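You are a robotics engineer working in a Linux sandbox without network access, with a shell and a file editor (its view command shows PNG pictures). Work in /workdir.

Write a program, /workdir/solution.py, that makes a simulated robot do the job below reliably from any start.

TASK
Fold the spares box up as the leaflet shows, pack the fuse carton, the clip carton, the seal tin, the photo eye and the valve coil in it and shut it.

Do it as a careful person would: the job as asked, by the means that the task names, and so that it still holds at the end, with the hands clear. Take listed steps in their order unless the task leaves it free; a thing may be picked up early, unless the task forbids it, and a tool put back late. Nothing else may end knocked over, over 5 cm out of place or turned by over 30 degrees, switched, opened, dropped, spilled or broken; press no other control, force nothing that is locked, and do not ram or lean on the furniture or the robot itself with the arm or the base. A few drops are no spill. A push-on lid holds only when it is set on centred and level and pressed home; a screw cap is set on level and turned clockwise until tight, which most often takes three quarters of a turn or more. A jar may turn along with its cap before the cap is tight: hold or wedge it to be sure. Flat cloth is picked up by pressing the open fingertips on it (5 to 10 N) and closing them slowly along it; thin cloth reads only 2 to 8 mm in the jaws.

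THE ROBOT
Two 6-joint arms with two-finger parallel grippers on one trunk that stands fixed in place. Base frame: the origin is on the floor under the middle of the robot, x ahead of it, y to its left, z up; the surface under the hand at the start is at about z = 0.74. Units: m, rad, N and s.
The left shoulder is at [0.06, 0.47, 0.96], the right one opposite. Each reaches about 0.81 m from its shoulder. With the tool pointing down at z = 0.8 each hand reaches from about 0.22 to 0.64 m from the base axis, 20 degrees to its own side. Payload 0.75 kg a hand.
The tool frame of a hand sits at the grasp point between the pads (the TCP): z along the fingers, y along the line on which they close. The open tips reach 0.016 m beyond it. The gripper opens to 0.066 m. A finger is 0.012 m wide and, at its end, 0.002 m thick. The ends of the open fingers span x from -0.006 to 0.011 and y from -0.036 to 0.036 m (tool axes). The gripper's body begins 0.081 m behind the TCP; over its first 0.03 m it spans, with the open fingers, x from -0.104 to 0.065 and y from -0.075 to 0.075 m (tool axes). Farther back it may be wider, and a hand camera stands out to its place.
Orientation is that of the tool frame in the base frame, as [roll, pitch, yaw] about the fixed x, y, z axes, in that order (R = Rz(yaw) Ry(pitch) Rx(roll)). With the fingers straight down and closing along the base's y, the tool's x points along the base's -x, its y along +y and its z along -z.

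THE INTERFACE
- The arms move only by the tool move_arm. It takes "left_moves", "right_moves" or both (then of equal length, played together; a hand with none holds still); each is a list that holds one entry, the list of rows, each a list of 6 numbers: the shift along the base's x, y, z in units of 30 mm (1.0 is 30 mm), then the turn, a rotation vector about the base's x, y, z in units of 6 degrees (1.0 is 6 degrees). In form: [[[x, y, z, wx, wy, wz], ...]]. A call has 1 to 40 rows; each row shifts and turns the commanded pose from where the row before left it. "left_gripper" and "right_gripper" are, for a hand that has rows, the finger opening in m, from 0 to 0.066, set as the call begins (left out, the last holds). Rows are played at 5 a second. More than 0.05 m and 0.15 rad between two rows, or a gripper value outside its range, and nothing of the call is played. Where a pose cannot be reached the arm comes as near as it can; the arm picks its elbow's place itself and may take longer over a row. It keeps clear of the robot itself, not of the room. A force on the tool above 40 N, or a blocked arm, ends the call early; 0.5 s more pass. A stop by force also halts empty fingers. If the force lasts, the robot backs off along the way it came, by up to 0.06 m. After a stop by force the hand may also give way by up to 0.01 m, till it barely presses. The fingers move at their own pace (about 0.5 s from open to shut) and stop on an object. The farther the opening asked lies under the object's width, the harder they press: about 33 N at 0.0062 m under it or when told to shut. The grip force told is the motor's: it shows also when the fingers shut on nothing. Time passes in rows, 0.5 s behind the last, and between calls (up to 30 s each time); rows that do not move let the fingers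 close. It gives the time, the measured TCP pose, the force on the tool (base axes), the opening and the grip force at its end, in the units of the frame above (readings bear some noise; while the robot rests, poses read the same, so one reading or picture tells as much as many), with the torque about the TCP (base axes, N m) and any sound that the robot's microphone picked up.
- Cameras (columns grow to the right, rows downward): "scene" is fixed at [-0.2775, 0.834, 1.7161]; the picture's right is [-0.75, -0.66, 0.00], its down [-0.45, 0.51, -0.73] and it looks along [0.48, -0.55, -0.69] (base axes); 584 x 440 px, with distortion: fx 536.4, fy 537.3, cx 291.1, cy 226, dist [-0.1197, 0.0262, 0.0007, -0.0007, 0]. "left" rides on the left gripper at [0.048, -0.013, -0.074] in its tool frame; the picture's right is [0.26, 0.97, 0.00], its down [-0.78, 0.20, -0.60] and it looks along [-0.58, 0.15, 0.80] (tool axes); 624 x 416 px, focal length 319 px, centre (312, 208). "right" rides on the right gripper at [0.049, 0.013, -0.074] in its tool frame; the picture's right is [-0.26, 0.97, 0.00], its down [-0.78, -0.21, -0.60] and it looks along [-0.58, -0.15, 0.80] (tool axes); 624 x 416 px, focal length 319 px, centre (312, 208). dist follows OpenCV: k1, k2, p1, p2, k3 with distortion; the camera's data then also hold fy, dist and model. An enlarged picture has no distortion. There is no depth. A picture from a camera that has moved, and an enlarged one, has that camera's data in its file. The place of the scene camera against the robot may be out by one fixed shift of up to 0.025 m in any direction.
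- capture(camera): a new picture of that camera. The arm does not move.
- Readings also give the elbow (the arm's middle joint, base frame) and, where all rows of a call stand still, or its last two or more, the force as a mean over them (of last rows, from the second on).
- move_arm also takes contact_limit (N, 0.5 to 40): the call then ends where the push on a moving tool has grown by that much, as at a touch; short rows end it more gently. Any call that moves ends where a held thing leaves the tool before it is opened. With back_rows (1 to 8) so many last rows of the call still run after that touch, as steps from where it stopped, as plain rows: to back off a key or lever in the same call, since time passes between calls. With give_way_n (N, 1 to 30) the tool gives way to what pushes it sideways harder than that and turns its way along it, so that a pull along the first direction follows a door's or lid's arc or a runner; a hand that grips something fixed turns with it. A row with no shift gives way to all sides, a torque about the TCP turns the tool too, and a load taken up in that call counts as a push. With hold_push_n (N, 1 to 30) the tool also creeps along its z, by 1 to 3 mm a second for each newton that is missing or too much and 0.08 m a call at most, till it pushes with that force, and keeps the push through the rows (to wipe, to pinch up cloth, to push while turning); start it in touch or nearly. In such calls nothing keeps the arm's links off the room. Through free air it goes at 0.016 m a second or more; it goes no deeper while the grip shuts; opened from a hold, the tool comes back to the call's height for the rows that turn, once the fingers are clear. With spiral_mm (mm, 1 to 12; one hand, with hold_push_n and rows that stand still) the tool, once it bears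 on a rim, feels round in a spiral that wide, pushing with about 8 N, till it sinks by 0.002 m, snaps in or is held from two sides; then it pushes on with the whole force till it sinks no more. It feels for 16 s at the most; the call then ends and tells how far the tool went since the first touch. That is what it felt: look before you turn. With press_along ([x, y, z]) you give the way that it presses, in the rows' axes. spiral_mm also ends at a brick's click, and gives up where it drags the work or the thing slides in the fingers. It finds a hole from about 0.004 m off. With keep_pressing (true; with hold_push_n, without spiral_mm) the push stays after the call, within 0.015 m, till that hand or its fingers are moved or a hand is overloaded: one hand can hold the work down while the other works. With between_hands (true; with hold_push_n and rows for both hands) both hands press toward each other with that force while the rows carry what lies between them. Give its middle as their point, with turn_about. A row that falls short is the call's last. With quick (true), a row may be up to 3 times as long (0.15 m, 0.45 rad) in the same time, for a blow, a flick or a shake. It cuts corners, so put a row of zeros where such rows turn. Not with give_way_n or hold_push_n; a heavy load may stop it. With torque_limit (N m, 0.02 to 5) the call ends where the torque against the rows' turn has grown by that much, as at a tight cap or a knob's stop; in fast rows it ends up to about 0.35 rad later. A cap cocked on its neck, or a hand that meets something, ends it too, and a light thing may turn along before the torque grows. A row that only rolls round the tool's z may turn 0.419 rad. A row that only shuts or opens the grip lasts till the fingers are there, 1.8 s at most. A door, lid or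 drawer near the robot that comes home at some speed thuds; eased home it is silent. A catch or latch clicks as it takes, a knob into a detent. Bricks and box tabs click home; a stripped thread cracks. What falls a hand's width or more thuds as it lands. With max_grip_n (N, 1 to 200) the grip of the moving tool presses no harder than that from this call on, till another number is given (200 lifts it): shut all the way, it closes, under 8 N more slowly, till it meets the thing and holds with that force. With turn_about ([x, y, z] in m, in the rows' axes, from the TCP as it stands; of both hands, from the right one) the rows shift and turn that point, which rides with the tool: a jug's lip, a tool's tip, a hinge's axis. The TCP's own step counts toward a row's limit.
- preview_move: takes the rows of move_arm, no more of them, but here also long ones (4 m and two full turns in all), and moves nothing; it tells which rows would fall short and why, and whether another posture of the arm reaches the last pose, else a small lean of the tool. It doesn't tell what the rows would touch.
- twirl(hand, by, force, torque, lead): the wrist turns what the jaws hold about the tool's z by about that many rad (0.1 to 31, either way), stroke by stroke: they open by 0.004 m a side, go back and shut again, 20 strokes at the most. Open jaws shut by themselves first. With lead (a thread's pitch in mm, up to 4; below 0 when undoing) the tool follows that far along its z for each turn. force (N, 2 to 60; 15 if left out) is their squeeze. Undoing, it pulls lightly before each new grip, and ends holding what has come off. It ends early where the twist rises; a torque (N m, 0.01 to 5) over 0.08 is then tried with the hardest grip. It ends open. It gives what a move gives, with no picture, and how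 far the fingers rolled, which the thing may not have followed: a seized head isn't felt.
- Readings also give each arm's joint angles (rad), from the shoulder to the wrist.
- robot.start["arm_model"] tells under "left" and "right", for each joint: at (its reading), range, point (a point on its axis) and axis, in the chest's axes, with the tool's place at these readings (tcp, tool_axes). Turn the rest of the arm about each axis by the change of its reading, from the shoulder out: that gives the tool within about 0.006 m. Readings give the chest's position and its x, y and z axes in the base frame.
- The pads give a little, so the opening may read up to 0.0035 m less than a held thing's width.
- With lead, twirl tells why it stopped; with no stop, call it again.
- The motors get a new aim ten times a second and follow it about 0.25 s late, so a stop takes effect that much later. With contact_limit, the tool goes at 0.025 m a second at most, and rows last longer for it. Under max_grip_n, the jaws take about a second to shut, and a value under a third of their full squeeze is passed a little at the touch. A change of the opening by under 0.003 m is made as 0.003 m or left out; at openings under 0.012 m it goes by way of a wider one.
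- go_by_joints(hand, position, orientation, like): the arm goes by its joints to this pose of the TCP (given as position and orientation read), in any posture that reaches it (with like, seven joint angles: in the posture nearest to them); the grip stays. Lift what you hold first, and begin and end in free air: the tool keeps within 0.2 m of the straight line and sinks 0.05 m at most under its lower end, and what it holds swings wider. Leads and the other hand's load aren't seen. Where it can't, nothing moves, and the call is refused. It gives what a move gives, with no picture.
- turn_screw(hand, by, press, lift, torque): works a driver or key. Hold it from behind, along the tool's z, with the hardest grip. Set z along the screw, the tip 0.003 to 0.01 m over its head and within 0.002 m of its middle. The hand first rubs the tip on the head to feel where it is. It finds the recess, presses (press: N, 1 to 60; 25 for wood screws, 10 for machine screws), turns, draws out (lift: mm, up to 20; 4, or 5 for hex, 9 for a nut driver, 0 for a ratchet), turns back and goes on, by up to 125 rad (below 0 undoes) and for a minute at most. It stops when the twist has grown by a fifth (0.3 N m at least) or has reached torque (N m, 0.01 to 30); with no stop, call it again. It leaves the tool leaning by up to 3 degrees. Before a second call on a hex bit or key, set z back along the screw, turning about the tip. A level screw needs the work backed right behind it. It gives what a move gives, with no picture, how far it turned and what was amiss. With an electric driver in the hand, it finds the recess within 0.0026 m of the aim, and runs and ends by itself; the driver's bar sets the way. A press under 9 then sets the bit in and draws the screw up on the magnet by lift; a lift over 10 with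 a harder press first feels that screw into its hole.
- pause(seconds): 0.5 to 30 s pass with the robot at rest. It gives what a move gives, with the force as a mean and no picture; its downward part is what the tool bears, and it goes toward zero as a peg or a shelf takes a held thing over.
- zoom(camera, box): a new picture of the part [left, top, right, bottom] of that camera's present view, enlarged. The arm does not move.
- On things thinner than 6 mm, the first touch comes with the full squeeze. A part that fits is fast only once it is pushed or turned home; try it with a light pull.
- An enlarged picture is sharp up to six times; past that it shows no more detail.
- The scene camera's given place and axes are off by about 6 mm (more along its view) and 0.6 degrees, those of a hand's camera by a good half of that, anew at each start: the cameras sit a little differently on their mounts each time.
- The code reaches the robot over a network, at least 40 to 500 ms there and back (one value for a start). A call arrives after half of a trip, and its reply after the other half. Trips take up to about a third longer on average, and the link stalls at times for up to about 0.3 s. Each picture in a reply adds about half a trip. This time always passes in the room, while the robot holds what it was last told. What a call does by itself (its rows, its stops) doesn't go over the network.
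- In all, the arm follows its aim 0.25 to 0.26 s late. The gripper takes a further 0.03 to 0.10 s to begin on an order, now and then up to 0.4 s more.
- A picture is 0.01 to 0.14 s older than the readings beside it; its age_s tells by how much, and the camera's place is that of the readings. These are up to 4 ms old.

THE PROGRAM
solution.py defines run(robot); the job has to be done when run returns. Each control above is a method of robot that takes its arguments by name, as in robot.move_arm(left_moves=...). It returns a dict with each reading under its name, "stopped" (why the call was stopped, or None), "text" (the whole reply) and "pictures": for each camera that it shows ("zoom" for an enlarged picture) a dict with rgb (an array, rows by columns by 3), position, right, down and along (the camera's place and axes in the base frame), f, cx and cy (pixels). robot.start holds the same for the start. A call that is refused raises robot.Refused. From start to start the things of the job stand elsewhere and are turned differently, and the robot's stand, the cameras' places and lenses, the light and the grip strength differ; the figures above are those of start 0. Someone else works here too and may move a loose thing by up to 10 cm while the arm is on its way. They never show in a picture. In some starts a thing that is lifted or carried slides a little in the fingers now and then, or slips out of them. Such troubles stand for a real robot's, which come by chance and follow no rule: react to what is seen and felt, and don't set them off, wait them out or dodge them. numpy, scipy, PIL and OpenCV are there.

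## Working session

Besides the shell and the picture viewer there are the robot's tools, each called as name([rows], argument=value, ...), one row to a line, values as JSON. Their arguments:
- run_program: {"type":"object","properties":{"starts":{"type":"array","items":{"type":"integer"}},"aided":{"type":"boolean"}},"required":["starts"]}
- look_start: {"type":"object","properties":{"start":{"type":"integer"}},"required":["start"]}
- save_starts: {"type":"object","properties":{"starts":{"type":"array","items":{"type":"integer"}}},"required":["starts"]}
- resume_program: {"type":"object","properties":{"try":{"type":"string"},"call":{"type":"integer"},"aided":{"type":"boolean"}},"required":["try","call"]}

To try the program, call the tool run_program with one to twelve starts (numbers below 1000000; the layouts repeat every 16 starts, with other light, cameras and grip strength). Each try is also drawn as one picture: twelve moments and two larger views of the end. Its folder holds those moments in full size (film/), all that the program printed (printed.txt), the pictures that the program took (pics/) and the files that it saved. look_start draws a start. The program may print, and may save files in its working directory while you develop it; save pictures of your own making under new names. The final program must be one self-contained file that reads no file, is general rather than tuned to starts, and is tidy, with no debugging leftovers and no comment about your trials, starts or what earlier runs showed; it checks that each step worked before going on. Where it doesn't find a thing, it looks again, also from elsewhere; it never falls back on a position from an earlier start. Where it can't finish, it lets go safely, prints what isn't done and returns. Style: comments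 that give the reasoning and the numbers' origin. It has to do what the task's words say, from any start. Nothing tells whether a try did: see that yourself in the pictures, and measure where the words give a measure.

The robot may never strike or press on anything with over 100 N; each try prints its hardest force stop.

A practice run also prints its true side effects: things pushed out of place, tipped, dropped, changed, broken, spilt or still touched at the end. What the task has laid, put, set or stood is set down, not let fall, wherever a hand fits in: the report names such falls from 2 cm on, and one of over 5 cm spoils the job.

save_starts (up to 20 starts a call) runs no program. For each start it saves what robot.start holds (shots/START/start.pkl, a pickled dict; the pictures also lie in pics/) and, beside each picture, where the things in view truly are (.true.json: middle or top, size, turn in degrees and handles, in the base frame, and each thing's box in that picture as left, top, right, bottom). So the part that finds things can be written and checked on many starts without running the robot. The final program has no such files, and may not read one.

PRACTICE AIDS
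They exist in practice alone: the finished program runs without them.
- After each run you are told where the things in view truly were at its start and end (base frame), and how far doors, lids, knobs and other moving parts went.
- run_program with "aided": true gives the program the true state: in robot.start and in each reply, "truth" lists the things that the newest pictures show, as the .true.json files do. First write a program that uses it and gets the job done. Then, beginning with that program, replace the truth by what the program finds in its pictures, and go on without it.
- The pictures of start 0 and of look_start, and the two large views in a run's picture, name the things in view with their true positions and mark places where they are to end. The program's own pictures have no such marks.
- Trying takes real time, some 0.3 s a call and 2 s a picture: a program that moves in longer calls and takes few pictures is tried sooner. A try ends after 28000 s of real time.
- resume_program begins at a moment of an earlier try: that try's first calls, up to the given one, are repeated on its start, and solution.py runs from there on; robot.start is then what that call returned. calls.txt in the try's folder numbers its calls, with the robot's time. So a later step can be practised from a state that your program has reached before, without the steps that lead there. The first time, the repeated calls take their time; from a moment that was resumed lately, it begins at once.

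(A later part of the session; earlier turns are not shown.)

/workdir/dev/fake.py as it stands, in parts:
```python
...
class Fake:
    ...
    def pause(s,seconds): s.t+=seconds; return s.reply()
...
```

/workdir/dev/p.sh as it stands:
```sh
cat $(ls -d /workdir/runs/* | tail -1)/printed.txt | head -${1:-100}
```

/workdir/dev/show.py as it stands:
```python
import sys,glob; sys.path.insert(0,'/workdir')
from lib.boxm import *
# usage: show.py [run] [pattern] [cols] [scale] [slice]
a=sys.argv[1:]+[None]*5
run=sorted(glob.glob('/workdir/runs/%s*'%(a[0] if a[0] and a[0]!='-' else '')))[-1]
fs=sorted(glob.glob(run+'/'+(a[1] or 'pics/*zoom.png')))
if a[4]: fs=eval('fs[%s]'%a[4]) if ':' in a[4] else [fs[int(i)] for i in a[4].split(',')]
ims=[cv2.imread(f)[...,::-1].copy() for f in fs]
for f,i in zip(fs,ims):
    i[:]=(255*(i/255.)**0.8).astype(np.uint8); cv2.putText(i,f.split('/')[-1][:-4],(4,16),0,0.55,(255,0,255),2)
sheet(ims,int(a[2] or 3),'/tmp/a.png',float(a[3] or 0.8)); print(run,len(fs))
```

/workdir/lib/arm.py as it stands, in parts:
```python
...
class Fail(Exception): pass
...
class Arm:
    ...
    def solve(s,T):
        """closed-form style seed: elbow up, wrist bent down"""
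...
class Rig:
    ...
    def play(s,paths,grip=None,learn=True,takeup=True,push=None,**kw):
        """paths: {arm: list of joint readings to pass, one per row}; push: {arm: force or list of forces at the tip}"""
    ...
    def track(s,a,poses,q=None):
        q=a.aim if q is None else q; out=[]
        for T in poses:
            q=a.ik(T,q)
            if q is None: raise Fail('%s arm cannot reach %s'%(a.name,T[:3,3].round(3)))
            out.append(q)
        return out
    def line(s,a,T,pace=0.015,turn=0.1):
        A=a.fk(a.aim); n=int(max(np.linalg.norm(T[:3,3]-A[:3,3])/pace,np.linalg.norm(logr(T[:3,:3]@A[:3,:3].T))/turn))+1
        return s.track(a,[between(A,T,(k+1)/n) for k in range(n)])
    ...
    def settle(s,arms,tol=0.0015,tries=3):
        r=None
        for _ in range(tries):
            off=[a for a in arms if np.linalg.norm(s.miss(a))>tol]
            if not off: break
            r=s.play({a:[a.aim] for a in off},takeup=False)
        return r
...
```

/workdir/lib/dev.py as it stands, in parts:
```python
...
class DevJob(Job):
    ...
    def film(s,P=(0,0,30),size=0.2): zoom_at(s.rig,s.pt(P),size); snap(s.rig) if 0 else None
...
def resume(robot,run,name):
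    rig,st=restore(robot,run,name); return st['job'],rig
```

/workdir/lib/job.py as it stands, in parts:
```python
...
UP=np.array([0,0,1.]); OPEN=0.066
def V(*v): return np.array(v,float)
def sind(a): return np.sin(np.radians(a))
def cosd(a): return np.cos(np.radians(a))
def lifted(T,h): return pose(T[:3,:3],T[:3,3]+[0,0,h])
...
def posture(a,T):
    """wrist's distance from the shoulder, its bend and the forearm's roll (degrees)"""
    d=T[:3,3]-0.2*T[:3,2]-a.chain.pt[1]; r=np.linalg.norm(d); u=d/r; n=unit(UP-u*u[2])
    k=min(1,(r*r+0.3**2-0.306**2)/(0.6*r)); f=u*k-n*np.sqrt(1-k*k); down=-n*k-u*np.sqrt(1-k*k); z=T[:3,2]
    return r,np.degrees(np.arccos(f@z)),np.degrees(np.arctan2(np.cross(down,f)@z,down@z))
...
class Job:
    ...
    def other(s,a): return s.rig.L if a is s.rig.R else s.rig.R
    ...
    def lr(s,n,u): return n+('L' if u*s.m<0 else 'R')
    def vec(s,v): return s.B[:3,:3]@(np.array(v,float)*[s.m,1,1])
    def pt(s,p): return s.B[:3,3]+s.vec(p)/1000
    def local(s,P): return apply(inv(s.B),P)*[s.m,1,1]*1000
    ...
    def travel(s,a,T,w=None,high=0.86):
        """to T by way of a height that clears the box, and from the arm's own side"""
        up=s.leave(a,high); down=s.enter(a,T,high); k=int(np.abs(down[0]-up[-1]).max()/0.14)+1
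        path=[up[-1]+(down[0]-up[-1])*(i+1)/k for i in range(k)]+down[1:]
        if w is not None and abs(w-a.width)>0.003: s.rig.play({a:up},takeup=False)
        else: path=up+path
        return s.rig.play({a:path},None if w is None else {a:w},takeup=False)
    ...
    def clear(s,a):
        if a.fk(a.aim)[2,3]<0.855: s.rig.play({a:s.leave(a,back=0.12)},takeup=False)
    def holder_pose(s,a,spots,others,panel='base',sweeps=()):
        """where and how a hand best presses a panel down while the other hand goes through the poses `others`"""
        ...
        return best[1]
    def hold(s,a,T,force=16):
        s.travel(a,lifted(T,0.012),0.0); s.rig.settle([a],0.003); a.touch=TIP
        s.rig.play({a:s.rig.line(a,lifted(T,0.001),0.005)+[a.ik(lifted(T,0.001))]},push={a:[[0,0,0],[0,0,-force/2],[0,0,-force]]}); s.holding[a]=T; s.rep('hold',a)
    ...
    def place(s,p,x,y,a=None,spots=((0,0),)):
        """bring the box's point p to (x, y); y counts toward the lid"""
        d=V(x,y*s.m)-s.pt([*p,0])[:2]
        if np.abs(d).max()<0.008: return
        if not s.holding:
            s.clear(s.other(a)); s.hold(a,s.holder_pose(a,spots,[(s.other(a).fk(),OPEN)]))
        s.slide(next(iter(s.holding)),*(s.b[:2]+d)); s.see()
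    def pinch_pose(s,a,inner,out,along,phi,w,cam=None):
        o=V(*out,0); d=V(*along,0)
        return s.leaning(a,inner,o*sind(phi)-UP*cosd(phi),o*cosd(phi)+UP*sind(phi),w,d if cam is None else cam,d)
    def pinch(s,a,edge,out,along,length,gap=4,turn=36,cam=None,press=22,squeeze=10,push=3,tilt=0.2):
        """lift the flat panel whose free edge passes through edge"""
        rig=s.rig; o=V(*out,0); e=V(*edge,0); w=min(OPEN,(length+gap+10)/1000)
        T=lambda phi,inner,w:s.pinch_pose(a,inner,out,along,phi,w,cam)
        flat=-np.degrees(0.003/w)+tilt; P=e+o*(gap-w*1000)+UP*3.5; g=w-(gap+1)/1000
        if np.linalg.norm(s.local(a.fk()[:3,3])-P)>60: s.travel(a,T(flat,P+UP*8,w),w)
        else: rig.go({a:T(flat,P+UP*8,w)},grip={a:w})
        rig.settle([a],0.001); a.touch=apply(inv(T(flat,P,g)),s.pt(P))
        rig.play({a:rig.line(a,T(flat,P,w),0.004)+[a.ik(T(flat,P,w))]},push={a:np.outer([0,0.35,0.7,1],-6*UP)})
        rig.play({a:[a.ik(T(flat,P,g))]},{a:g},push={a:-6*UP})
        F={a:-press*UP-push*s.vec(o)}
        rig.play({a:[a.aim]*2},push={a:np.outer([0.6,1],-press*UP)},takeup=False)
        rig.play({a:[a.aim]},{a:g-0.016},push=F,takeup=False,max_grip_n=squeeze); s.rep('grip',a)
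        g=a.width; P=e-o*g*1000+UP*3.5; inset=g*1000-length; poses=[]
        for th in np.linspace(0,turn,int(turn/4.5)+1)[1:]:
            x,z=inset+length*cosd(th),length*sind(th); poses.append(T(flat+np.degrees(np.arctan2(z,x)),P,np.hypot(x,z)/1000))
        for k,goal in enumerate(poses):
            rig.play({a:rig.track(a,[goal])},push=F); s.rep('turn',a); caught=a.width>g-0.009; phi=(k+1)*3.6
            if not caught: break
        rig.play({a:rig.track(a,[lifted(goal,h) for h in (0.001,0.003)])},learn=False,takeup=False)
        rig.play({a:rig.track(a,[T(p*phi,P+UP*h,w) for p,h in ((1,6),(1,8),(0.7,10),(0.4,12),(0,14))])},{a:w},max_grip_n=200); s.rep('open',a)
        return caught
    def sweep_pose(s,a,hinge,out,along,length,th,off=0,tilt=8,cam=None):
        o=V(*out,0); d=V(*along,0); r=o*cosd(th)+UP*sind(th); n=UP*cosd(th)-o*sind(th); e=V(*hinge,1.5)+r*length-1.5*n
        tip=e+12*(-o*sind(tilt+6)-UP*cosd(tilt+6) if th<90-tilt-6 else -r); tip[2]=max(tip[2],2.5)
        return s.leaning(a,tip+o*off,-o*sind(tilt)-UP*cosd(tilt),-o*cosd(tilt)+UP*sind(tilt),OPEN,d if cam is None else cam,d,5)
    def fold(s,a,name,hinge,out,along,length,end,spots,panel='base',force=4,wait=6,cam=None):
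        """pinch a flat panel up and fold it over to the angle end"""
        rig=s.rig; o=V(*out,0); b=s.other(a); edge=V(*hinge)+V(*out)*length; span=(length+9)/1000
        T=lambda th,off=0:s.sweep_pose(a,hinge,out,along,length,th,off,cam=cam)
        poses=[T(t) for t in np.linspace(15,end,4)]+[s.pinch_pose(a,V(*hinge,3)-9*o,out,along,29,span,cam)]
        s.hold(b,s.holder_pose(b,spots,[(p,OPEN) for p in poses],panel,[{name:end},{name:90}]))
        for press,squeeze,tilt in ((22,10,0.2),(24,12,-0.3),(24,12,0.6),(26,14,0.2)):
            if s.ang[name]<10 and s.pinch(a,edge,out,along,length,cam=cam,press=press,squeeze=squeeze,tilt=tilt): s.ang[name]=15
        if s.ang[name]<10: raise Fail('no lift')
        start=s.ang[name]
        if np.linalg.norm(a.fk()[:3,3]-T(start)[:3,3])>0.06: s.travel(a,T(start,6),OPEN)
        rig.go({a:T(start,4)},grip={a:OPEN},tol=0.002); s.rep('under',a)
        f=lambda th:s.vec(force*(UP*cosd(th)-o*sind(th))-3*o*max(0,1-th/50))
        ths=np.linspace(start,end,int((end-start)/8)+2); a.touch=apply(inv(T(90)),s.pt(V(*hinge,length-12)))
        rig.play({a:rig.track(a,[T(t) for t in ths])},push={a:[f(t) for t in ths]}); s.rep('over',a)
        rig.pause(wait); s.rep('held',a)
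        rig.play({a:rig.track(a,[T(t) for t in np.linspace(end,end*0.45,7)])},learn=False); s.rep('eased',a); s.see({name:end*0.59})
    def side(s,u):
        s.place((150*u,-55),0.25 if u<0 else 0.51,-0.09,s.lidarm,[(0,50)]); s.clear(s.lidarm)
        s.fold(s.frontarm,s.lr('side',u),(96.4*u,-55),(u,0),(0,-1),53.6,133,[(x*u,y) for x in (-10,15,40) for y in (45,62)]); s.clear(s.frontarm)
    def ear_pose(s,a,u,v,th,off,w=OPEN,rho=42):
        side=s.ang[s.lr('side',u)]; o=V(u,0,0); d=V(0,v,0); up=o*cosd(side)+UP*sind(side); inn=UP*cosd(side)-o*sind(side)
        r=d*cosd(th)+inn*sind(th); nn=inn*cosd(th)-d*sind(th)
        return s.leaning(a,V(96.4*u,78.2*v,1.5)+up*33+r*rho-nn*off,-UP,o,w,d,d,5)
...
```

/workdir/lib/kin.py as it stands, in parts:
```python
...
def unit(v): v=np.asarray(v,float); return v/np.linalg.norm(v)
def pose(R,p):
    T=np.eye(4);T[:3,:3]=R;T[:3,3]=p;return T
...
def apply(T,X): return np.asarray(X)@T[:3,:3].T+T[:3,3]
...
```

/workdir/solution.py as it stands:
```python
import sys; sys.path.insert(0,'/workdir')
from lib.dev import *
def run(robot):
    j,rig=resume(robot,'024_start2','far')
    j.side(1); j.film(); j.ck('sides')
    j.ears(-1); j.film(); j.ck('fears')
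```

resume_program(try="024_start2", call=79, aided=true)

```text
start 2: the program ran to its end; ended at 304 s after 81 calls; force stops 0; side effects: kit carton is still touched; picture: runs/032_start2/film.png
truly, at the start (base frame, m): spares box middle [0.397, -0.009, 0.741], turned 2.0 degrees; fuse carton middle [0.383, -0.287, 0.75], turned -97.0 degrees; spares box inside top [0.397, -0.008, 0.743], turned 2.0 degrees; clip carton middle [0.562, 0.375, 0.75], turned 79.0 degrees; seal tin middle [0.538, -0.311, 0.749], turned -177.0 degrees; photo eye middle [0.584, -0.224, 0.75], turned 178.0 degrees; valve coil middle [0.451, 0.382, 0.751], turned 46.0 degrees; spares box left front ear middle [0.279, -0.122, 0.741], turned to -0.0 degrees (shut 90.0, open 0.0); spares box wall top middle [0.403, -0.147, 0.741], turned to -0.0 degrees (shut 90.0, open 0.0); spares box front wall middle [0.402, -0.117, 0.741], turned to -0.0 degrees (shut 90.0, open 0.0); spares box inner wall middle [0.404, -0.177, 0.741], turned to -0.0 degrees (shut 90.0, open 0.0); spares box left back ear middle [0.27, 0.093, 0.741], turned to 0.0 degrees (shut 90.0, open 0.0); spares box left side middle [0.274, -0.014, 0.741], turned to 0.0 degrees (shut 90.0, open 0.0); spares box back wall middle [0.393, 0.099, 0.741], turned to -0.0 degrees (shut 90.0, open 0.0); spares box left lid wing middle [0.276, 0.2, 0.741], turned to 0.0 degrees (shut 90.0, open 0.0); spares box lid middle [0.388, 0.202, 0.741], turned to 0.0 degrees (shut 90.0, open 0.0)
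truly, at the end (base frame, m): spares box middle [0.378, 0.002, 0.741], turned 0.0 degrees; fuse carton middle [0.383, -0.287, 0.75], turned -97.0 degrees; spares box inside top [0.378, 0.003, 0.743], turned 0.0 degrees; clip carton middle [0.562, 0.375, 0.75], turned 79.0 degrees; seal tin middle [0.538, -0.311, 0.749], turned -177.0 degrees; photo eye middle [0.584, -0.224, 0.75], turned 178.0 degrees; valve coil middle [0.451, 0.382, 0.751], turned 46.0 degrees; spares box back wall middle [0.378, 0.11, 0.741], turned to 0.0 degrees (shut 90.0, open 0.0); spares box right side middle [0.483, 0.002, 0.767], turned to 72.3 degrees (shut 90.0, open 0.0); spares box right back ear middle [0.483, 0.109, 0.767], turned to -0.1 degrees (shut 90.0, open 0.0); spares box right front ear middle [0.48, -0.106, 0.768], turned to 7.0 degrees (shut 90.0, open 0.0); spares box left back ear middle [0.276, 0.109, 0.767], turned to -1.3 degrees (shut 90.0, open 0.0); spares box lid middle [0.378, 0.213, 0.742], turned to -0.0 degrees (shut 90.0, open 0.0); spares box left side middle [0.276, 0.002, 0.768], turned to 78.0 degrees (shut 90.0, open 0.0); spares box front wall middle [0.379, -0.107, 0.742], turned to 0.1 degrees (shut 90.0, open 0.0); spares box right lid wing middle [0.491, 0.216, 0.742], turned to 0.0 degrees (shut 90.0, open 0.0)
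truly, parts that move: spares box left front ear turns from 90 (shut) to 0 (open) degrees: -0 at the start, -0 to 14.6 on the way, 0.8 at the end; spares box wall top turns from 90 (shut) to 0 (open) degrees: -0 at the start, -0 to 3 on the way, 1.3 at the end; spares box front wall turns from 90 (shut) to 0 (open) degrees: -0 at the start, -5.9 to 0.1 on the way, 0.1 at the end; spares box inner wall turns from 90 (shut) to 0 (open) degrees: -0 at the start, -0 to 1.5 on the way, 1.3 at the end; spares box left back ear turns from 90 (shut) to 0 (open) degrees: 0 at the start, -1.3 to 0 on the way, -1.3 at the end; spares box left side turns from 90 (shut) to 0 (open) degrees: 0 at the start, 0 to 116.2 on the way, 78 at the end; spares box back wall turns from 90 (shut) to 0 (open) degrees: -0 at the start, -0 to 1.5 on the way, 0 at the end; spares box left lid wing turns from 90 (shut) to 0 (open) degrees: 0 at the start, 0 to 0 on the way, 0 at the end
, 12] w56/9 [10, 8, 16] sideR=13
turn r [90, -52, 3, 143, -52, 16] w55/10 [10, 8, 16] sideR=17
turn r [90, -52, 3, 142, -53, 20] w55/10 [8, 5, 15] sideR=21
turn r [92, -53, 4, 140, -53, 23] w52/9 [11, 7, 14] sideR=25 B=(357, -47, 741, 3, 0)
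turn r [92, -54, 3, 131, -54, 22] w43/0 [8, 7, 15] sideR=7
open r [94, -56, 18, 159, -56, 18] w66/0 [-7, -7, 2] B=(357, -47, 741, 2, 0)
grip r [87, -57, 2, 144, -57, 0] w57/10 [5, 2, 27] 
turn r [87, -53, 4, 144, -54, 5] w57/10 [-1, -2, 17] sideR=11
turn r [87, -52, 4, 143, -53, 10] w56/10 [8, 6, 17] sideR=16
turn r [87, -52, 4, 142, -53, 14] w56/10 [8, 6, 18] sideR=21
turn r [87, -53, 3, 141, -54, 18] w56/10 [7, 5, 17] sideR=25
turn r [87, -52, 4, 139, -52, 22] w56/9 [8, 6, 17] sideR=30
turn r [90, -53, 4, 138, -53, 24] w52/8 [10, 8, 13] sideR=34
turn r [91, -54, 4, 136, -54, 27] w50/10 [8, 6, 16] sideR=36 B=(356, -48, 741, 2, 0)
turn r [91, -54, 4, 134, -53, 30] w50/10 [8, 6, 15] sideR=40
open r [93, -58, 17, 159, -58, 17] w66/0 [-7, -7, 2] sideR=17 B=(355, -48, 741, 2, 0)
under r [86, -55, 12, 151, -55, 3] w66/0 [-7, -6, 1] 
over r [-1, -51, 44, 64, -50, 34] w66/0 [8, 6, 1] sideR=124 B=(351, -50, 741, 0, 0)
held r [-1, -51, 44, 64, -50, 34] w66/0 [6, 4, 0] 
eased r [55, -56, 45, 120, -56, 36] w66/0 [-8, -6, 0] sideR=72
CKPT 032_start2 sides call 134 t 248.9
slid l [-10, 64, 3] w0/25 [2, -3, 8] B=(371, -3, 741, -1, 0)
  holder margin 22 [34. 64.  4.] [ 0.48 38.12 13.75]
hold l [29, 68, 3] w0/26 [-2, 2, 26] B=(370, -2, 741, -1, 0)
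ear r [-146, -122, 28, -126, -122, 28] w20/0 [-2, -4, 3] 
half r [-99, -110, 33, -80, -111, 33] w19/0 [-10, -14, 6] sideL=116 fearL=15 front=-6 top=3 inner=2 back=2 B=(370, -2, 744, -1, 1)
round r [-143, -47, 40, -77, -47, 39] w66/0 [1, 5, -3] sideL=104 fearL=1 bearL=-1 front=0 back=0 B=(384, 2, 741, 3, 0)
pinch r [-105, -45, 39, -78, -45, 39] w27/0 [-4, -7, 1] sideL=103 top=1
held r [-104, -44, 39, -77, -44, 39] w27/0 [-3, -6, 2] sideL=104
off r [-119, -38, 76, -69, -38, 76] w50/0 [0, 0, -5] sideL=78
ear r [128, -119, 28, 148, -119, 28] w20/0 [-4, -2, -2] fearR=1 B=(384, 1, 741, 3, 0)
half r [86, -120, 36, 106, -120, 36] w20/0 [11, 5, -4] sideR=98 fearR=22 front=-2 inner=1 B=(384, 1, 742, 3, 0)
round r [78, -49, 41, 144, -49, 40] w66/0 [-5, -4, 2] sideR=72 fearR=7 front=0 B=(378, 2, 741, 0, 0)
pinch r [82, -39, 39, 109, -39, 39] w27/0 [-2, -1, -2] 
held r [83, -40, 42, 110, -39, 42] w27/0 [0, -1, -2] 
off r [76, -45, 75, 126, -44, 75] w50/0 [1, 0, -4] 
CKPT 032_start2 fears call 160 t 303.8
```

```bash
cd /workdir
head -12 runs/032_start2/printed.txt; python dev/show.py 032 'pics/*zoom.png' 2 0.9
```

```text
  holder margin 7 [-5. 62.  4.] [ 0.45 21.17  0.97]
hold l [-10, 64, 4] w0/26 [-4, 5, 20] B=(359, -43, 741, 4, 0)
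grip r [89, -54, 3, 148, -54, 1] w59/9 [2, -2, 19] B=(360, -44, 741, 4, 0)
turn r [89, -54, 3, 147, -54, 5] w58/9 [12, 9, 12] sideR=3 B=(358, -45, 741, 3, 0)
turn r [88, -52, 3, 134, -52, 7] w46/1 [-1, -3, 16] sideR=1
open r [96, -53, 23, 162, -54, 24] w66/0 [-8, -7, 2] 
grip r [90, -55, 3, 148, -55, 0] w58/8 [1, -2, 27] B=(358, -46, 741, 3, 0)
turn r [91, -53, 3, 147, -53, 4] w56/9 [9, 7, 18] sideR=4
turn r [91, -51, 3, 146, -52, 8] w56/10 [12, 8, 15] sideR=8
turn r [90, -52, 3, 144, -52, 12] w56/9 [10, 8, 16] sideR=13
turn r [90, -52, 3, 143, -52, 16] w55/10 [10, 8, 16] sideR=17
turn r [90, -52, 3, 142, -53, 20] w55/10 [8, 5, 15] sideR=21
/workdir/runs/032_start2 2
```

View /tmp/a.png

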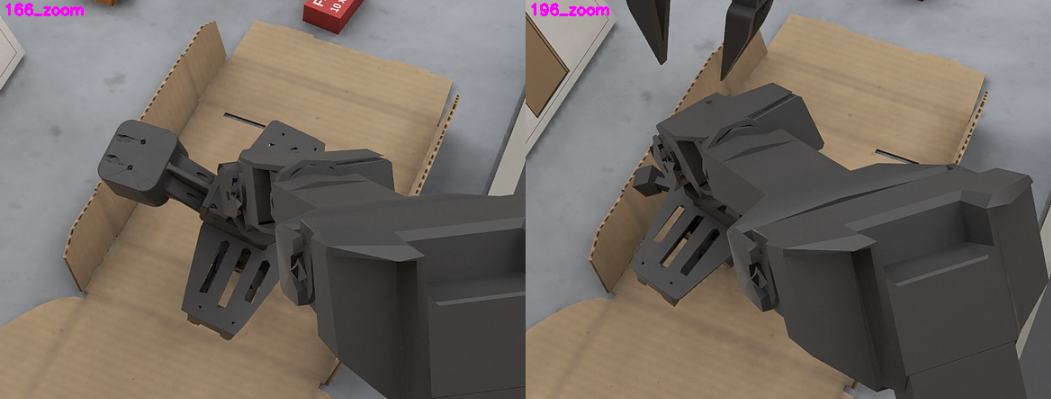

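```bash
cd /workdir; python - <<'EOF'
s=open('lib/job.py').read()
a=s.index("    def pinch(s,a,edge"); b=s.index("    def sweep_pose")
s=s[:a]+'''    def pinch(s,a,edge,out,along,length,gap=5,turn=36,cam=None,press=22,squeeze=10,push=4,tilt=-0.2):
        """lift the flat panel whose free edge passes through edge"""
        rig=s.rig; o=V(*out,0); e=V(*edge,0); w=min(OPEN,(length+13)/1000)
        T=lambda phi,inner,w:s.pinch_pose(a,inner,out,along,phi,w,cam)
        flat=-np.degrees(0.003/w)+tilt; P=e+o*(gap-w*1000)+UP*3.5; F=lambda press:{a:-press*UP-push*s.vec(o)}
        if np.linalg.norm(s.local(a.fk()[:3,3])-P)>60: s.travel(a,T(flat,P+UP*8,w),w)
        else: rig.go({a:T(flat,P+UP*8,w)},grip={a:w})
        rig.settle([a],0.001); a.touch=TIP
        rig.play({a:rig.line(a,T(flat,P,w),0.004)+[a.ik(T(flat,P,w))]},push={a:np.outer([0,0.35,0.7,1],-5*UP)})
        P=P-o*(gap+2); rig.play({a:rig.line(a,T(flat,P,w),0.004)},push=F(5)); s.rep('meet',a)
        rig.play({a:[a.aim]*2},push={a:[F(0.6*press)[a],F(press)[a]]},takeup=False)
        rig.play({a:[a.aim]},{a:w-0.02},push=F(press),takeup=False,max_grip_n=squeeze); s.rep('grip',a)
        g=a.width; P=P+o*(w-g)*500; inset=g*1000+2-length; a.touch=apply(inv(T(flat,P,g)),s.pt(P)); log=[]
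        for th in np.linspace(0,turn,int(turn/4.5)+1)[1:]:
            x,z=inset+length*cosd(th),length*sind(th); phi=flat+np.degrees(np.arctan2(z,x)); goal=T(phi,P,np.hypot(x,z)/1000-0.002)
            rig.play({a:rig.track(a,[goal])},push=F(press+6)); log.append(round(a.width*1000)); caught=a.width>g-0.012
            if not caught: break
        if caught: rig.pause(1.5)
        s.rep('turn %s'%log,a)
        rig.play({a:rig.track(a,[lifted(goal,h) for h in (0.001,0.003)])},learn=False,takeup=False)
        rig.play({a:rig.track(a,[T(p*phi,P+UP*h,w) for p,h in ((1,6),(1,8),(0.7,10),(0.4,12),(0,14))])},{a:w},max_grip_n=200); s.rep('open',a)
        return caught
'''+s[b:]
s=s.replace("((22,10,0.2),(24,12,-0.3),(24,12,0.6),(26,14,0.2))","((22,10,-0.2),(24,12,-0.8),(24,12,0.4),(24,14,-0.2))").replace("span=(length+9)/1000","span=min(OPEN,(length+12)/1000)").replace("V(*hinge,3)-9*o","V(*hinge,3)-12*o")
a=s.index("    def ear_pose")
s=s[:a]+'''    def grasp(s,p,z,x):
        """tool pose with the shut fingertips at p, pointing along z, the camera toward x"""
        z=unit(s.vec(z)); x=s.vec(x); x=unit(x-(x@z)*z); R=np.stack([x,np.cross(z,x),z],1)
        return pose(R,s.pt(p)-R@TIP)
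    def ear_pose(s,u,v,th,side,height=28,rho=46):
        o=V(u,0,0); up=o*cosd(side)+UP*sind(side); r=V(0,v,0)*cosd(th)+(UP*cosd(side)-o*sind(side))*sind(th)
        return s.grasp(V(96.4*u,78.2*v,1.5)+up*height+r*rho,-up,r)
    def ears(s,v,to=152):
        rig=s.rig; a=s.lidarm if v>0 else s.frontarm; b=s.other(a)
        s.place((0,78*v),0.36,0.13*v,b,[(0,-40*v)]); s.clear(a)
        if s.holding: s.clear(next(iter(s.holding)))
        s.hold(b,s.holder_pose(b,[(x,y*v) for x in (-25,0,25) for y in (-65,-45,-25)],[(s.ear_pose(u,v,t,82),0.03) for u in (-1,1) for t in (0,50,100,to)]))
        for u in (-1,1):
            n=s.lr('bear' if v>0 else 'fear',u); side=s.ang[s.lr('side',u)]; a0=s.ang[n]; T=lambda *p:s.ear_pose(u,v,*p)
            s.travel(a,T(a0,side,62),0.03); rig.go({a:T(a0,side)},tol=0.002)
            rig.play({a:[a.aim]},{a:0.0},takeup=False,max_grip_n=15); s.rep('ear',a)
            rig.play({a:rig.track(a,[T(t,np.interp(t,[a0,a0+20],[side,80])) for t in np.linspace(a0,to,22)])}); rig.settle([a],0.002,2); s.rep('round',a)
            rig.pause(7)
            rig.play({a:rig.track(a,[T(t,80) for t in np.linspace(to,to*0.6,9)])}); s.rep('back',a)
            rig.play({a:[a.aim]+rig.line(a,T(to*0.6,80,62))},{a:0.02},max_grip_n=200); s.rep('off',a); s.see({n:to*0.59})
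'''
open('lib/job.py','w').write(s)
EOF
python dev/fake.py | grep -E '!!|margin|Err|sim'
```

```text
  holder margin 7 [-5. 62.  4.] [ 0.45 21.17  0.97]
  holder margin 17 [-4. 63.  4.] [ 0.49 39.49 13.2 ]
  !! posture right [ 0.41 41.32 13.17] [ 1.15  0.49  1.87 -0.28  0.67 -2.98]
sim 100 s, 46 calls, cpu 2.1 s
```

```bash
cd /workdir; cat > /tmp/t.py <<'EOF'
import sys; sys.path.insert(0,'/workdir')
from lib.dev import *
rig,st,n=pickle.load(open('/workdir/runs/032_start2/sides.ckpt','rb')); j=st['job']
print(rig.R.chain.lim.round(2).tolist())
for v in (-1,1):
    j.b=np.array([0.36,0.052*v,0]); a=j.lidarm if v>0 else j.frontarm
    for u in (-1,1):
        for sg in (1,-1):
            Ts=[j.ear_pose(u,v,t,80)@pose(np.diag([sg,sg,1]),[0,0,0]) for t in (0,40,80,120,152)]
            qs=[a.solve(T) for T in Ts]
            print(v,u,sg,[None if q is None else round(q[5],2) for q in qs],[round(posture(a,T)[0],2) for T in Ts])
EOF
python /tmp/t.py
```

```text
[[-3.05, 3.05], [-1.82, 1.22], [0.03, 3.11], [-3.05, 3.05], [-1.83, 2.2], [-3.05, 3.05]]
-1 -1 1 [-0.23, -1.01, -1.73, -2.4, -2.91] [0.34, 0.36, 0.39, 0.41, 0.42]
-1 -1 -1 [2.91, 2.13, 1.4, 0.74, 0.24] [0.34, 0.36, 0.39, 0.41, 0.42]
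-1 1 1 [-1.0, -0.26, 0.49, 1.23, 1.8] [0.53, 0.51, 0.52, 0.54, 0.56]
-1 1 -1 [2.14, 2.88, -2.65, -1.91, -1.34] [0.53, 0.51, 0.52, 0.54, 0.56]
1 -1 1 [-0.28, -1.06, -1.78, -2.44, -2.95] [0.34, 0.36, 0.39, 0.41, 0.42]
1 -1 -1 [2.86, 2.08, 1.36, 0.7, 0.19] [0.34, 0.36, 0.39, 0.41, 0.42]
1 1 1 [-1.02, -0.28, 0.47, 1.21, 1.78] [0.53, 0.51, 0.52, 0.54, 0.56]
1 1 -1 [2.12, 2.86, -2.67, -1.93, -1.36] [0.53, 0.51, 0.52, 0.54, 0.56]
```

```bash
cd /workdir; python - <<'EOF'
s=open('lib/job.py').read()
s=s.replace("""    def ear_pose(s,u,v,th,side,height=28,rho=46):""","""    def ear_pose(s,u,v,flip,th,side,height=28,rho=46):""").replace("r*rho,-up,r)","r*rho,-up,r*flip)")
s=s.replace("""        s.hold(b,s.holder_pose(b,[(x,y*v) for x in (-25,0,25) for y in (-65,-45,-25)],[(s.ear_pose(u,v,t,82),0.03) for u in (-1,1) for t in (0,50,100,to)]))
""","""        flip={u:min((1,-1),key=lambda f:abs(a.solve(s.ear_pose(u,v,f,to/2,80))[5])-0.1*f) for u in (-1,1)}
        s.hold(b,s.holder_pose(b,[(x,y*v) for x in (-25,0,25) for y in (-65,-45,-25)],[(s.ear_pose(u,v,flip[u],t,82),0.03) for u in (-1,1) for t in (0,50,100,to)]))
""").replace("T=lambda *p:s.ear_pose(u,v,*p)","T=lambda *p:s.ear_pose(u,v,flip[u],*p)").replace("        if s.holding: s.clear(next(iter(s.holding)))\n","")
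open('lib/job.py','w').write(s)
EOF
cat > solution.py <<'EOF'
import sys; sys.path.insert(0,'/workdir')
from lib.dev import *
def run(robot):
    j,rig=resume(robot,'024_start2','far')
    j.side(1); j.ck('sides')
    j.ears(-1); j.film(); j.ck('fears')
    j.ears(1); j.film(); j.ck('bears')
EOF
python dev/fake.py | grep -E '!!|margin|Err|sim'
```

```text
  holder margin 7 [-5. 62.  4.] [ 0.45 21.17  0.97]
  holder margin 11 [20. 43.  4.] [ 0.47 26.44 43.14]
  !! posture right [ 0.32 29.63 20.77] [ 1.09  0.31  2.24 -0.41  0.47  2.91]
  !! posture right [ 0.32 29.63 20.77] [ 1.09  0.31  2.24 -0.41  0.47  2.91]
  holder margin 11 [  4. -64.   4.] [  0.5   41.63 -12.71]
sim 169 s, 67 calls, cpu 3.5 s
```

resume_program(try="024_start2", call=79, aided=true)

```text
start 2: the program crashed; ended at 288 s after 60 calls; force stops 0; side effects: kit carton is still touched; picture: runs/033_start2/film.png
truly, at the start (base frame, m): spares box middle [0.397, -0.009, 0.741], turned 2.0 degrees; fuse carton middle [0.383, -0.287, 0.75], turned -97.0 degrees; spares box inside top [0.397, -0.008, 0.743], turned 2.0 degrees; clip carton middle [0.562, 0.375, 0.75], turned 79.0 degrees; seal tin middle [0.538, -0.311, 0.749], turned -177.0 degrees; photo eye middle [0.584, -0.224, 0.75], turned 178.0 degrees; valve coil middle [0.451, 0.382, 0.751], turned 46.0 degrees; spares box left front ear middle [0.279, -0.122, 0.741], turned to -0.0 degrees (shut 90.0, open 0.0); spares box wall top middle [0.403, -0.147, 0.741], turned to -0.0 degrees (shut 90.0, open 0.0); spares box front wall middle [0.402, -0.117, 0.741], turned to -0.0 degrees (shut 90.0, open 0.0); spares box inner wall middle [0.404, -0.177, 0.741], turned to -0.0 degrees (shut 90.0, open 0.0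); spares box left back ear middle [0.27, 0.093, 0.741], turned to 0.0 degrees (shut 90.0, open 0.0); spares box left side middle [0.274, -0.014, 0.741], turned to 0.0 degrees (shut 90.0, open 0.0); spares box back wall middle [0.393, 0.099, 0.741], turned to -0.0 degrees (shut 90.0, open 0.0); spares box left lid wing middle [0.276, 0.2, 0.741], turned to 0.0 degrees (shut 90.0, open 0.0); spares box lid middle [0.388, 0.202, 0.741], turned to 0.0 degrees (shut 90.0, open 0.0)
truly, at the end (base frame, m): spares box middle [0.363, -0.056, 0.741], turned -3.0 degrees; fuse carton middle [0.383, -0.287, 0.75], turned -97.0 degrees; spares box inside top [0.363, -0.054, 0.743], turned -3.0 degrees; clip carton middle [0.562, 0.375, 0.75], turned 79.0 degrees; seal tin middle [0.538, -0.311, 0.749], turned -177.0 degrees; photo eye middle [0.584, -0.224, 0.75], turned 178.0 degrees; valve coil middle [0.451, 0.382, 0.751], turned 46.0 degrees; spares box back wall middle [0.369, 0.052, 0.741], turned to 0.0 degrees (shut 90.0, open 0.0); spares box left front ear middle [0.285, -0.13, 0.773], turned to 89.8 degrees (shut 90.0, open 0.0); spares box right back ear middle [0.479, 0.045, 0.764], turned to 0.0 degrees (shut 90.0, open 0.0); spares box left side middle [0.261, -0.05, 0.768], turned to 78.3 degrees (shut 90.0, open 0.0); spares box right side middle [0.473, -0.062, 0.764], turned to 59.4 degrees (shut 90.0, open 0.0); spares box front wall middle [0.357, -0.164, 0.742], turned to 0.1 degrees (shut 90.0, open 0.0); spares box wall top middle [0.355, -0.194, 0.742], turned to -0.0 degrees (shut 90.0, open 0.0); spares box left back ear middle [0.267, 0.057, 0.767], turned to -0.0 degrees (shut 90.0, open 0.0); spares box inner wall middle [0.353, -0.223, 0.742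], turned to -0.0 degrees (shut 90.0, open 0.0)
truly, parts that move: spares box left front ear turns from 90 (shut) to 0 (open) degrees: -0 at the start, -0 to 151.8 on the way, 89.8 at the end; spares box wall top turns from 90 (shut) to 0 (open) degrees: -0 at the start, -0 to -0 on the way, -0 at the end; spares box front wall turns from 90 (shut) to 0 (open) degrees: -0 at the start, -0 to 0.1 on the way, 0.1 at the end; spares box inner wall turns from 90 (shut) to 0 (open) degrees: -0 at the start, -0 to -0 on the way, -0 at the end; spares box left back ear turns from 90 (shut) to 0 (open) degrees: 0 at the start, 0 to 0 on the way, -0 at the end; spares box left side turns from 90 (shut) to 0 (open) degrees: 0 at the start, 0 to 81.3 on the way, 78.3 at the end; spares box back wall turns from 90 (shut) to 0 (open) degrees: -0 at the start, -0 to -0 on the way, 0 at the end; spares box left lid wing turns from 90 (shut) to 0 (open) degrees: 0 at the start, 0 to 0 on the way, 0 at the end
der margin 7 [-5. 62.  4.] [ 0.45 21.17  0.97]
hold l [-10, 63, 4] w0/26 [-3, 4, 21] B=(359, -44, 741, 4, 0)
meet r [85, -56, 3, 151, -56, 0] w66/0 [0, -5, 9] B=(360, -44, 741, 4, 0)
grip r [86, -56, 2, 149, -56, 0] w63/8 [8, 2, 28] 
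turn [62, 62, 61, 61, 61, 47] r [84, -54, 3, 128, -54, 18] w47/0 [6, 5, 24] sideR=4 B=(358, -45, 741, 3, 0)
open r [86, -58, 15, 152, -58, 15] w66/0 [-6, -6, 1] B=(358, -46, 741, 3, 0)
meet r [81, -55, 4, 147, -55, 0] w66/0 [-1, -4, 5] 
grip r [88, -54, 3, 146, -54, 0] w58/10 [6, 0, 20] 
turn [56, 56, 56, 55, 55, 55, 54, 53] r [86, -58, 4, 130, -58, 28] w51/9 [12, 6, 15] sideR=35 B=(352, -48, 741, 0, 0)
open r [86, -54, 21, 152, -54, 22] w66/0 [-7, -7, 2] sideR=15 B=(351, -49, 741, 0, 0)
under r [86, -55, 13, 151, -55, 4] w66/0 [-4, -4, 2] 
over r [4, -55, 43, 70, -55, 34] w66/0 [10, 6, 1] sideR=103 B=(345, -51, 741, -4, 0)
held r [3, -54, 44, 68, -54, 35] w66/0 [7, 3, -1] sideR=104 B=(344, -51, 741, -4, 0)
eased r [55, -54, 45, 120, -54, 35] w66/0 [-8, -7, 2] sideR=60
CKPT 033_start2 sides call 122 t 246.4
slid l [-10, 63, 4] w0/26 [-5, 6, 17] sideR=59 B=(363, -53, 741, -4, 0)
  holder margin 19 [30. 64.  4.] [ 0.49 33.76 23.96]
hold l [24, 65, 4] w0/26 [-4, 5, 18] B=(363, -52, 741, -4, 0)
ear r [-108, -124, 28, -99, -124, 31] w10/0 [2, 4, -3] B=(363, -53, 741, -4, 0)
round r [-80, -41, 33] w2/16 [4, 9, -3] sideL=80 fearL=151 B=(363, -54, 741, -4, 0)
back r [-58, -81, 37] w2/17 [4, 4, 1] fearL=91 B=(363, -56, 741, -3, 0)
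off r [-70, -90, 66, -71, -70, 66] w20/0 [-1, 1, -5] sideL=78 fearL=90
Traceback (most recent call last):
  File "solution.py", line 6, in run
    j.ears(-1); j.film(); j.ck('fears')
    ~~~~~~^^^^
  File "/workdir/lib/job.py", line 159, in ears
    s.travel(a,T(a0,side,62),0.03); rig.go({a:T(a0,side)},tol=0.002)
    ~~~~~~~~^^^^^^^^^^^^^^^^^^^^^^
  File "/workdir/lib/job.py", line 59, in travel
    up=s.leave(a,high); down=s.enter(a,T,high); k=int(np.abs(down[0]-up[-1]).max()/0.14)+1
                             ~~~~~~~^^^^^^^^^^
  File "/workdir/lib/job.py", line 54, in enter
    if q is None: raise Fail('%s arm cannot reach %s'%(a.name,T[:3,3].round(3)))
                  ^^^^^^^^^^^^^^^^^^^^^^^^^^^^^^^^^^^^^^^^^^^^^^^^^^^^^^^^^^^^^^
lib.arm.Fail: right arm cannot reach [ 0.493 -0.181  0.809]
```

```bash
cd /workdir; sh dev/p.sh 14; python dev/show.py - 'pics/*zoom.png' 2 0.9
```

```text
  holder margin 7 [-5. 62.  4.] [ 0.45 21.17  0.97]
hold l [-10, 63, 4] w0/26 [-3, 4, 21] B=(359, -44, 741, 4, 0)
meet r [85, -56, 3, 151, -56, 0] w66/0 [0, -5, 9] B=(360, -44, 741, 4, 0)
grip r [86, -56, 2, 149, -56, 0] w63/8 [8, 2, 28] 
turn [62, 62, 61, 61, 61, 47] r [84, -54, 3, 128, -54, 18] w47/0 [6, 5, 24] sideR=4 B=(358, -45, 741, 3, 0)
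open r [86, -58, 15, 152, -58, 15] w66/0 [-6, -6, 1] B=(358, -46, 741, 3, 0)
meet r [81, -55, 4, 147, -55, 0] w66/0 [-1, -4, 5] 
grip r [88, -54, 3, 146, -54, 0] w58/10 [6, 0, 20] 
turn [56, 56, 56, 55, 55, 55, 54, 53] r [86, -58, 4, 130, -58, 28] w51/9 [12, 6, 15] sideR=35 B=(352, -48, 741, 0, 0)
open r [86, -54, 21, 152, -54, 22] w66/0 [-7, -7, 2] sideR=15 B=(351, -49, 741, 0, 0)
under r [86, -55, 13, 151, -55, 4] w66/0 [-4, -4, 2] 
over r [4, -55, 43, 70, -55, 34] w66/0 [10, 6, 1] sideR=103 B=(345, -51, 741, -4, 0)
held r [3, -54, 44, 68, -54, 35] w66/0 [7, 3, -1] sideR=104 B=(344, -51, 741, -4, 0)
eased r [55, -54, 45, 120, -54, 35] w66/0 [-8, -7, 2] sideR=60Traceback (most recent call last):
  File "/workdir/dev/show.py", line 11, in <module>
    sheet(ims,int(a[2] or 3),'/tmp/a.png',float(a[3] or 0.8)); print(run,len(fs))
    ~~~~~^^^^^^^^^^^^^^^^^^^^^^^^^^^^^^^^^^^^^^^^^^^^^^^^^^^^
  File "/workdir/lib/boxm.py", line 47, in sheet
    h=max(i.shape[0] for i in ims);w=max(i.shape[1] for i in ims)
ValueError: max() iterable argument is empty
```

View /tmp/a.png

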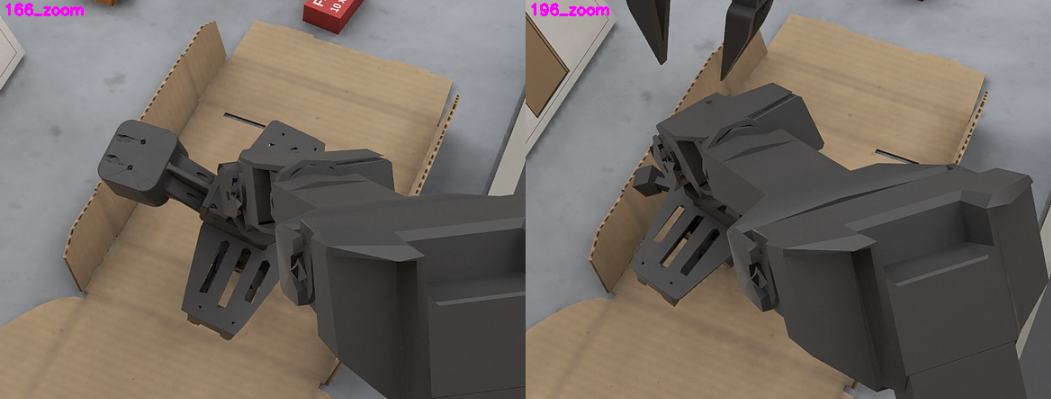

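```bash
cd /workdir
python - <<'EOF'
s=open('lib/job.py').read()
s=s.replace("""            rig.play({a:rig.track(a,[goal])},push=F(press+6)); log.append(round(a.width*1000)); caught=a.width>g-0.012
            if not caught: break
        if caught: rig.pause(1.5)
""","""            rig.play({a:rig.track(a,[goal])},push=F(press+6),max_grip_n=squeeze+min(4,th/4)); log.append(round(a.width*1000))
            if a.width<g-0.012: break
            if 22<th<26 or th==turn: rig.pause(2.5)
        caught=th>26
""")
a=s.index("        for press,squeeze,tilt in"); b=s.index("    def side(s,u)")
s=s[:a]+'''        for press,squeeze,tilt in ((22,10,0),(24,12,-0.6),(24,12,0.6),(24,14,0)):
            if s.ang[name]<5: s.see({name:12*s.pinch(a,edge,out,along,length,cam=cam,press=press,squeeze=squeeze,tilt=tilt)})
        if s.ang[name]<5: raise Fail('no lift')
        f=lambda th:s.vec(force*(UP*cosd(th)-o*sind(th))-4*o*max(0,1-th/60))
        for _ in range(3):
            start=s.ang[name]
            if np.linalg.norm(a.fk()[:3,3]-T(start)[:3,3])>0.06: s.travel(a,T(start,6),OPEN)
            rig.go({a:T(start,4)},grip={a:OPEN},tol=0.002); s.rep('under',a)
            ths=np.linspace(start,end,int((end-start)/7)+2); a.touch=apply(inv(T(90)),s.pt(V(*hinge,length-12)))
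            rig.play({a:rig.track(a,[T(t) for t in ths])},push={a:[f(t) for t in ths]}); s.rep('over',a)
            rig.pause(wait)
            rig.play({a:rig.track(a,[T(t) for t in np.linspace(end,end*0.45,7)])},learn=False); s.rep('eased',a); s.see({name:end*0.57})
            if s.ang[name]>rest: return
'''+s[b:]
s=s.replace("def fold(s,a,name,hinge,out,along,length,end,spots,","def fold(s,a,name,hinge,out,along,length,end,rest,spots,").replace("53.6,133,[(x*u","53.6,142,74,[(x*u")
s=s.replace("def hold(s,a,T,force=16)","def hold(s,a,T,force=18)")
open('lib/job.py','w').write(s)
EOF
python dev/fake.py | grep -E '!!|margin|Err|sim'
```

```text
  holder margin 7 [-5. 62.  4.] [ 0.45 21.17  0.97]
  holder margin 11 [20. 43.  4.] [ 0.47 26.44 43.14]
  !! posture right [ 0.32 29.63 20.77] [ 1.09  0.31  2.24 -0.41  0.47  2.91]
  !! posture right [ 0.32 29.63 20.77] [ 1.09  0.31  2.24 -0.41  0.47  2.91]
  holder margin 11 [  4. -64.   4.] [  0.5   41.63 -12.71]
sim 174 s, 68 calls, cpu 2.6 s
```

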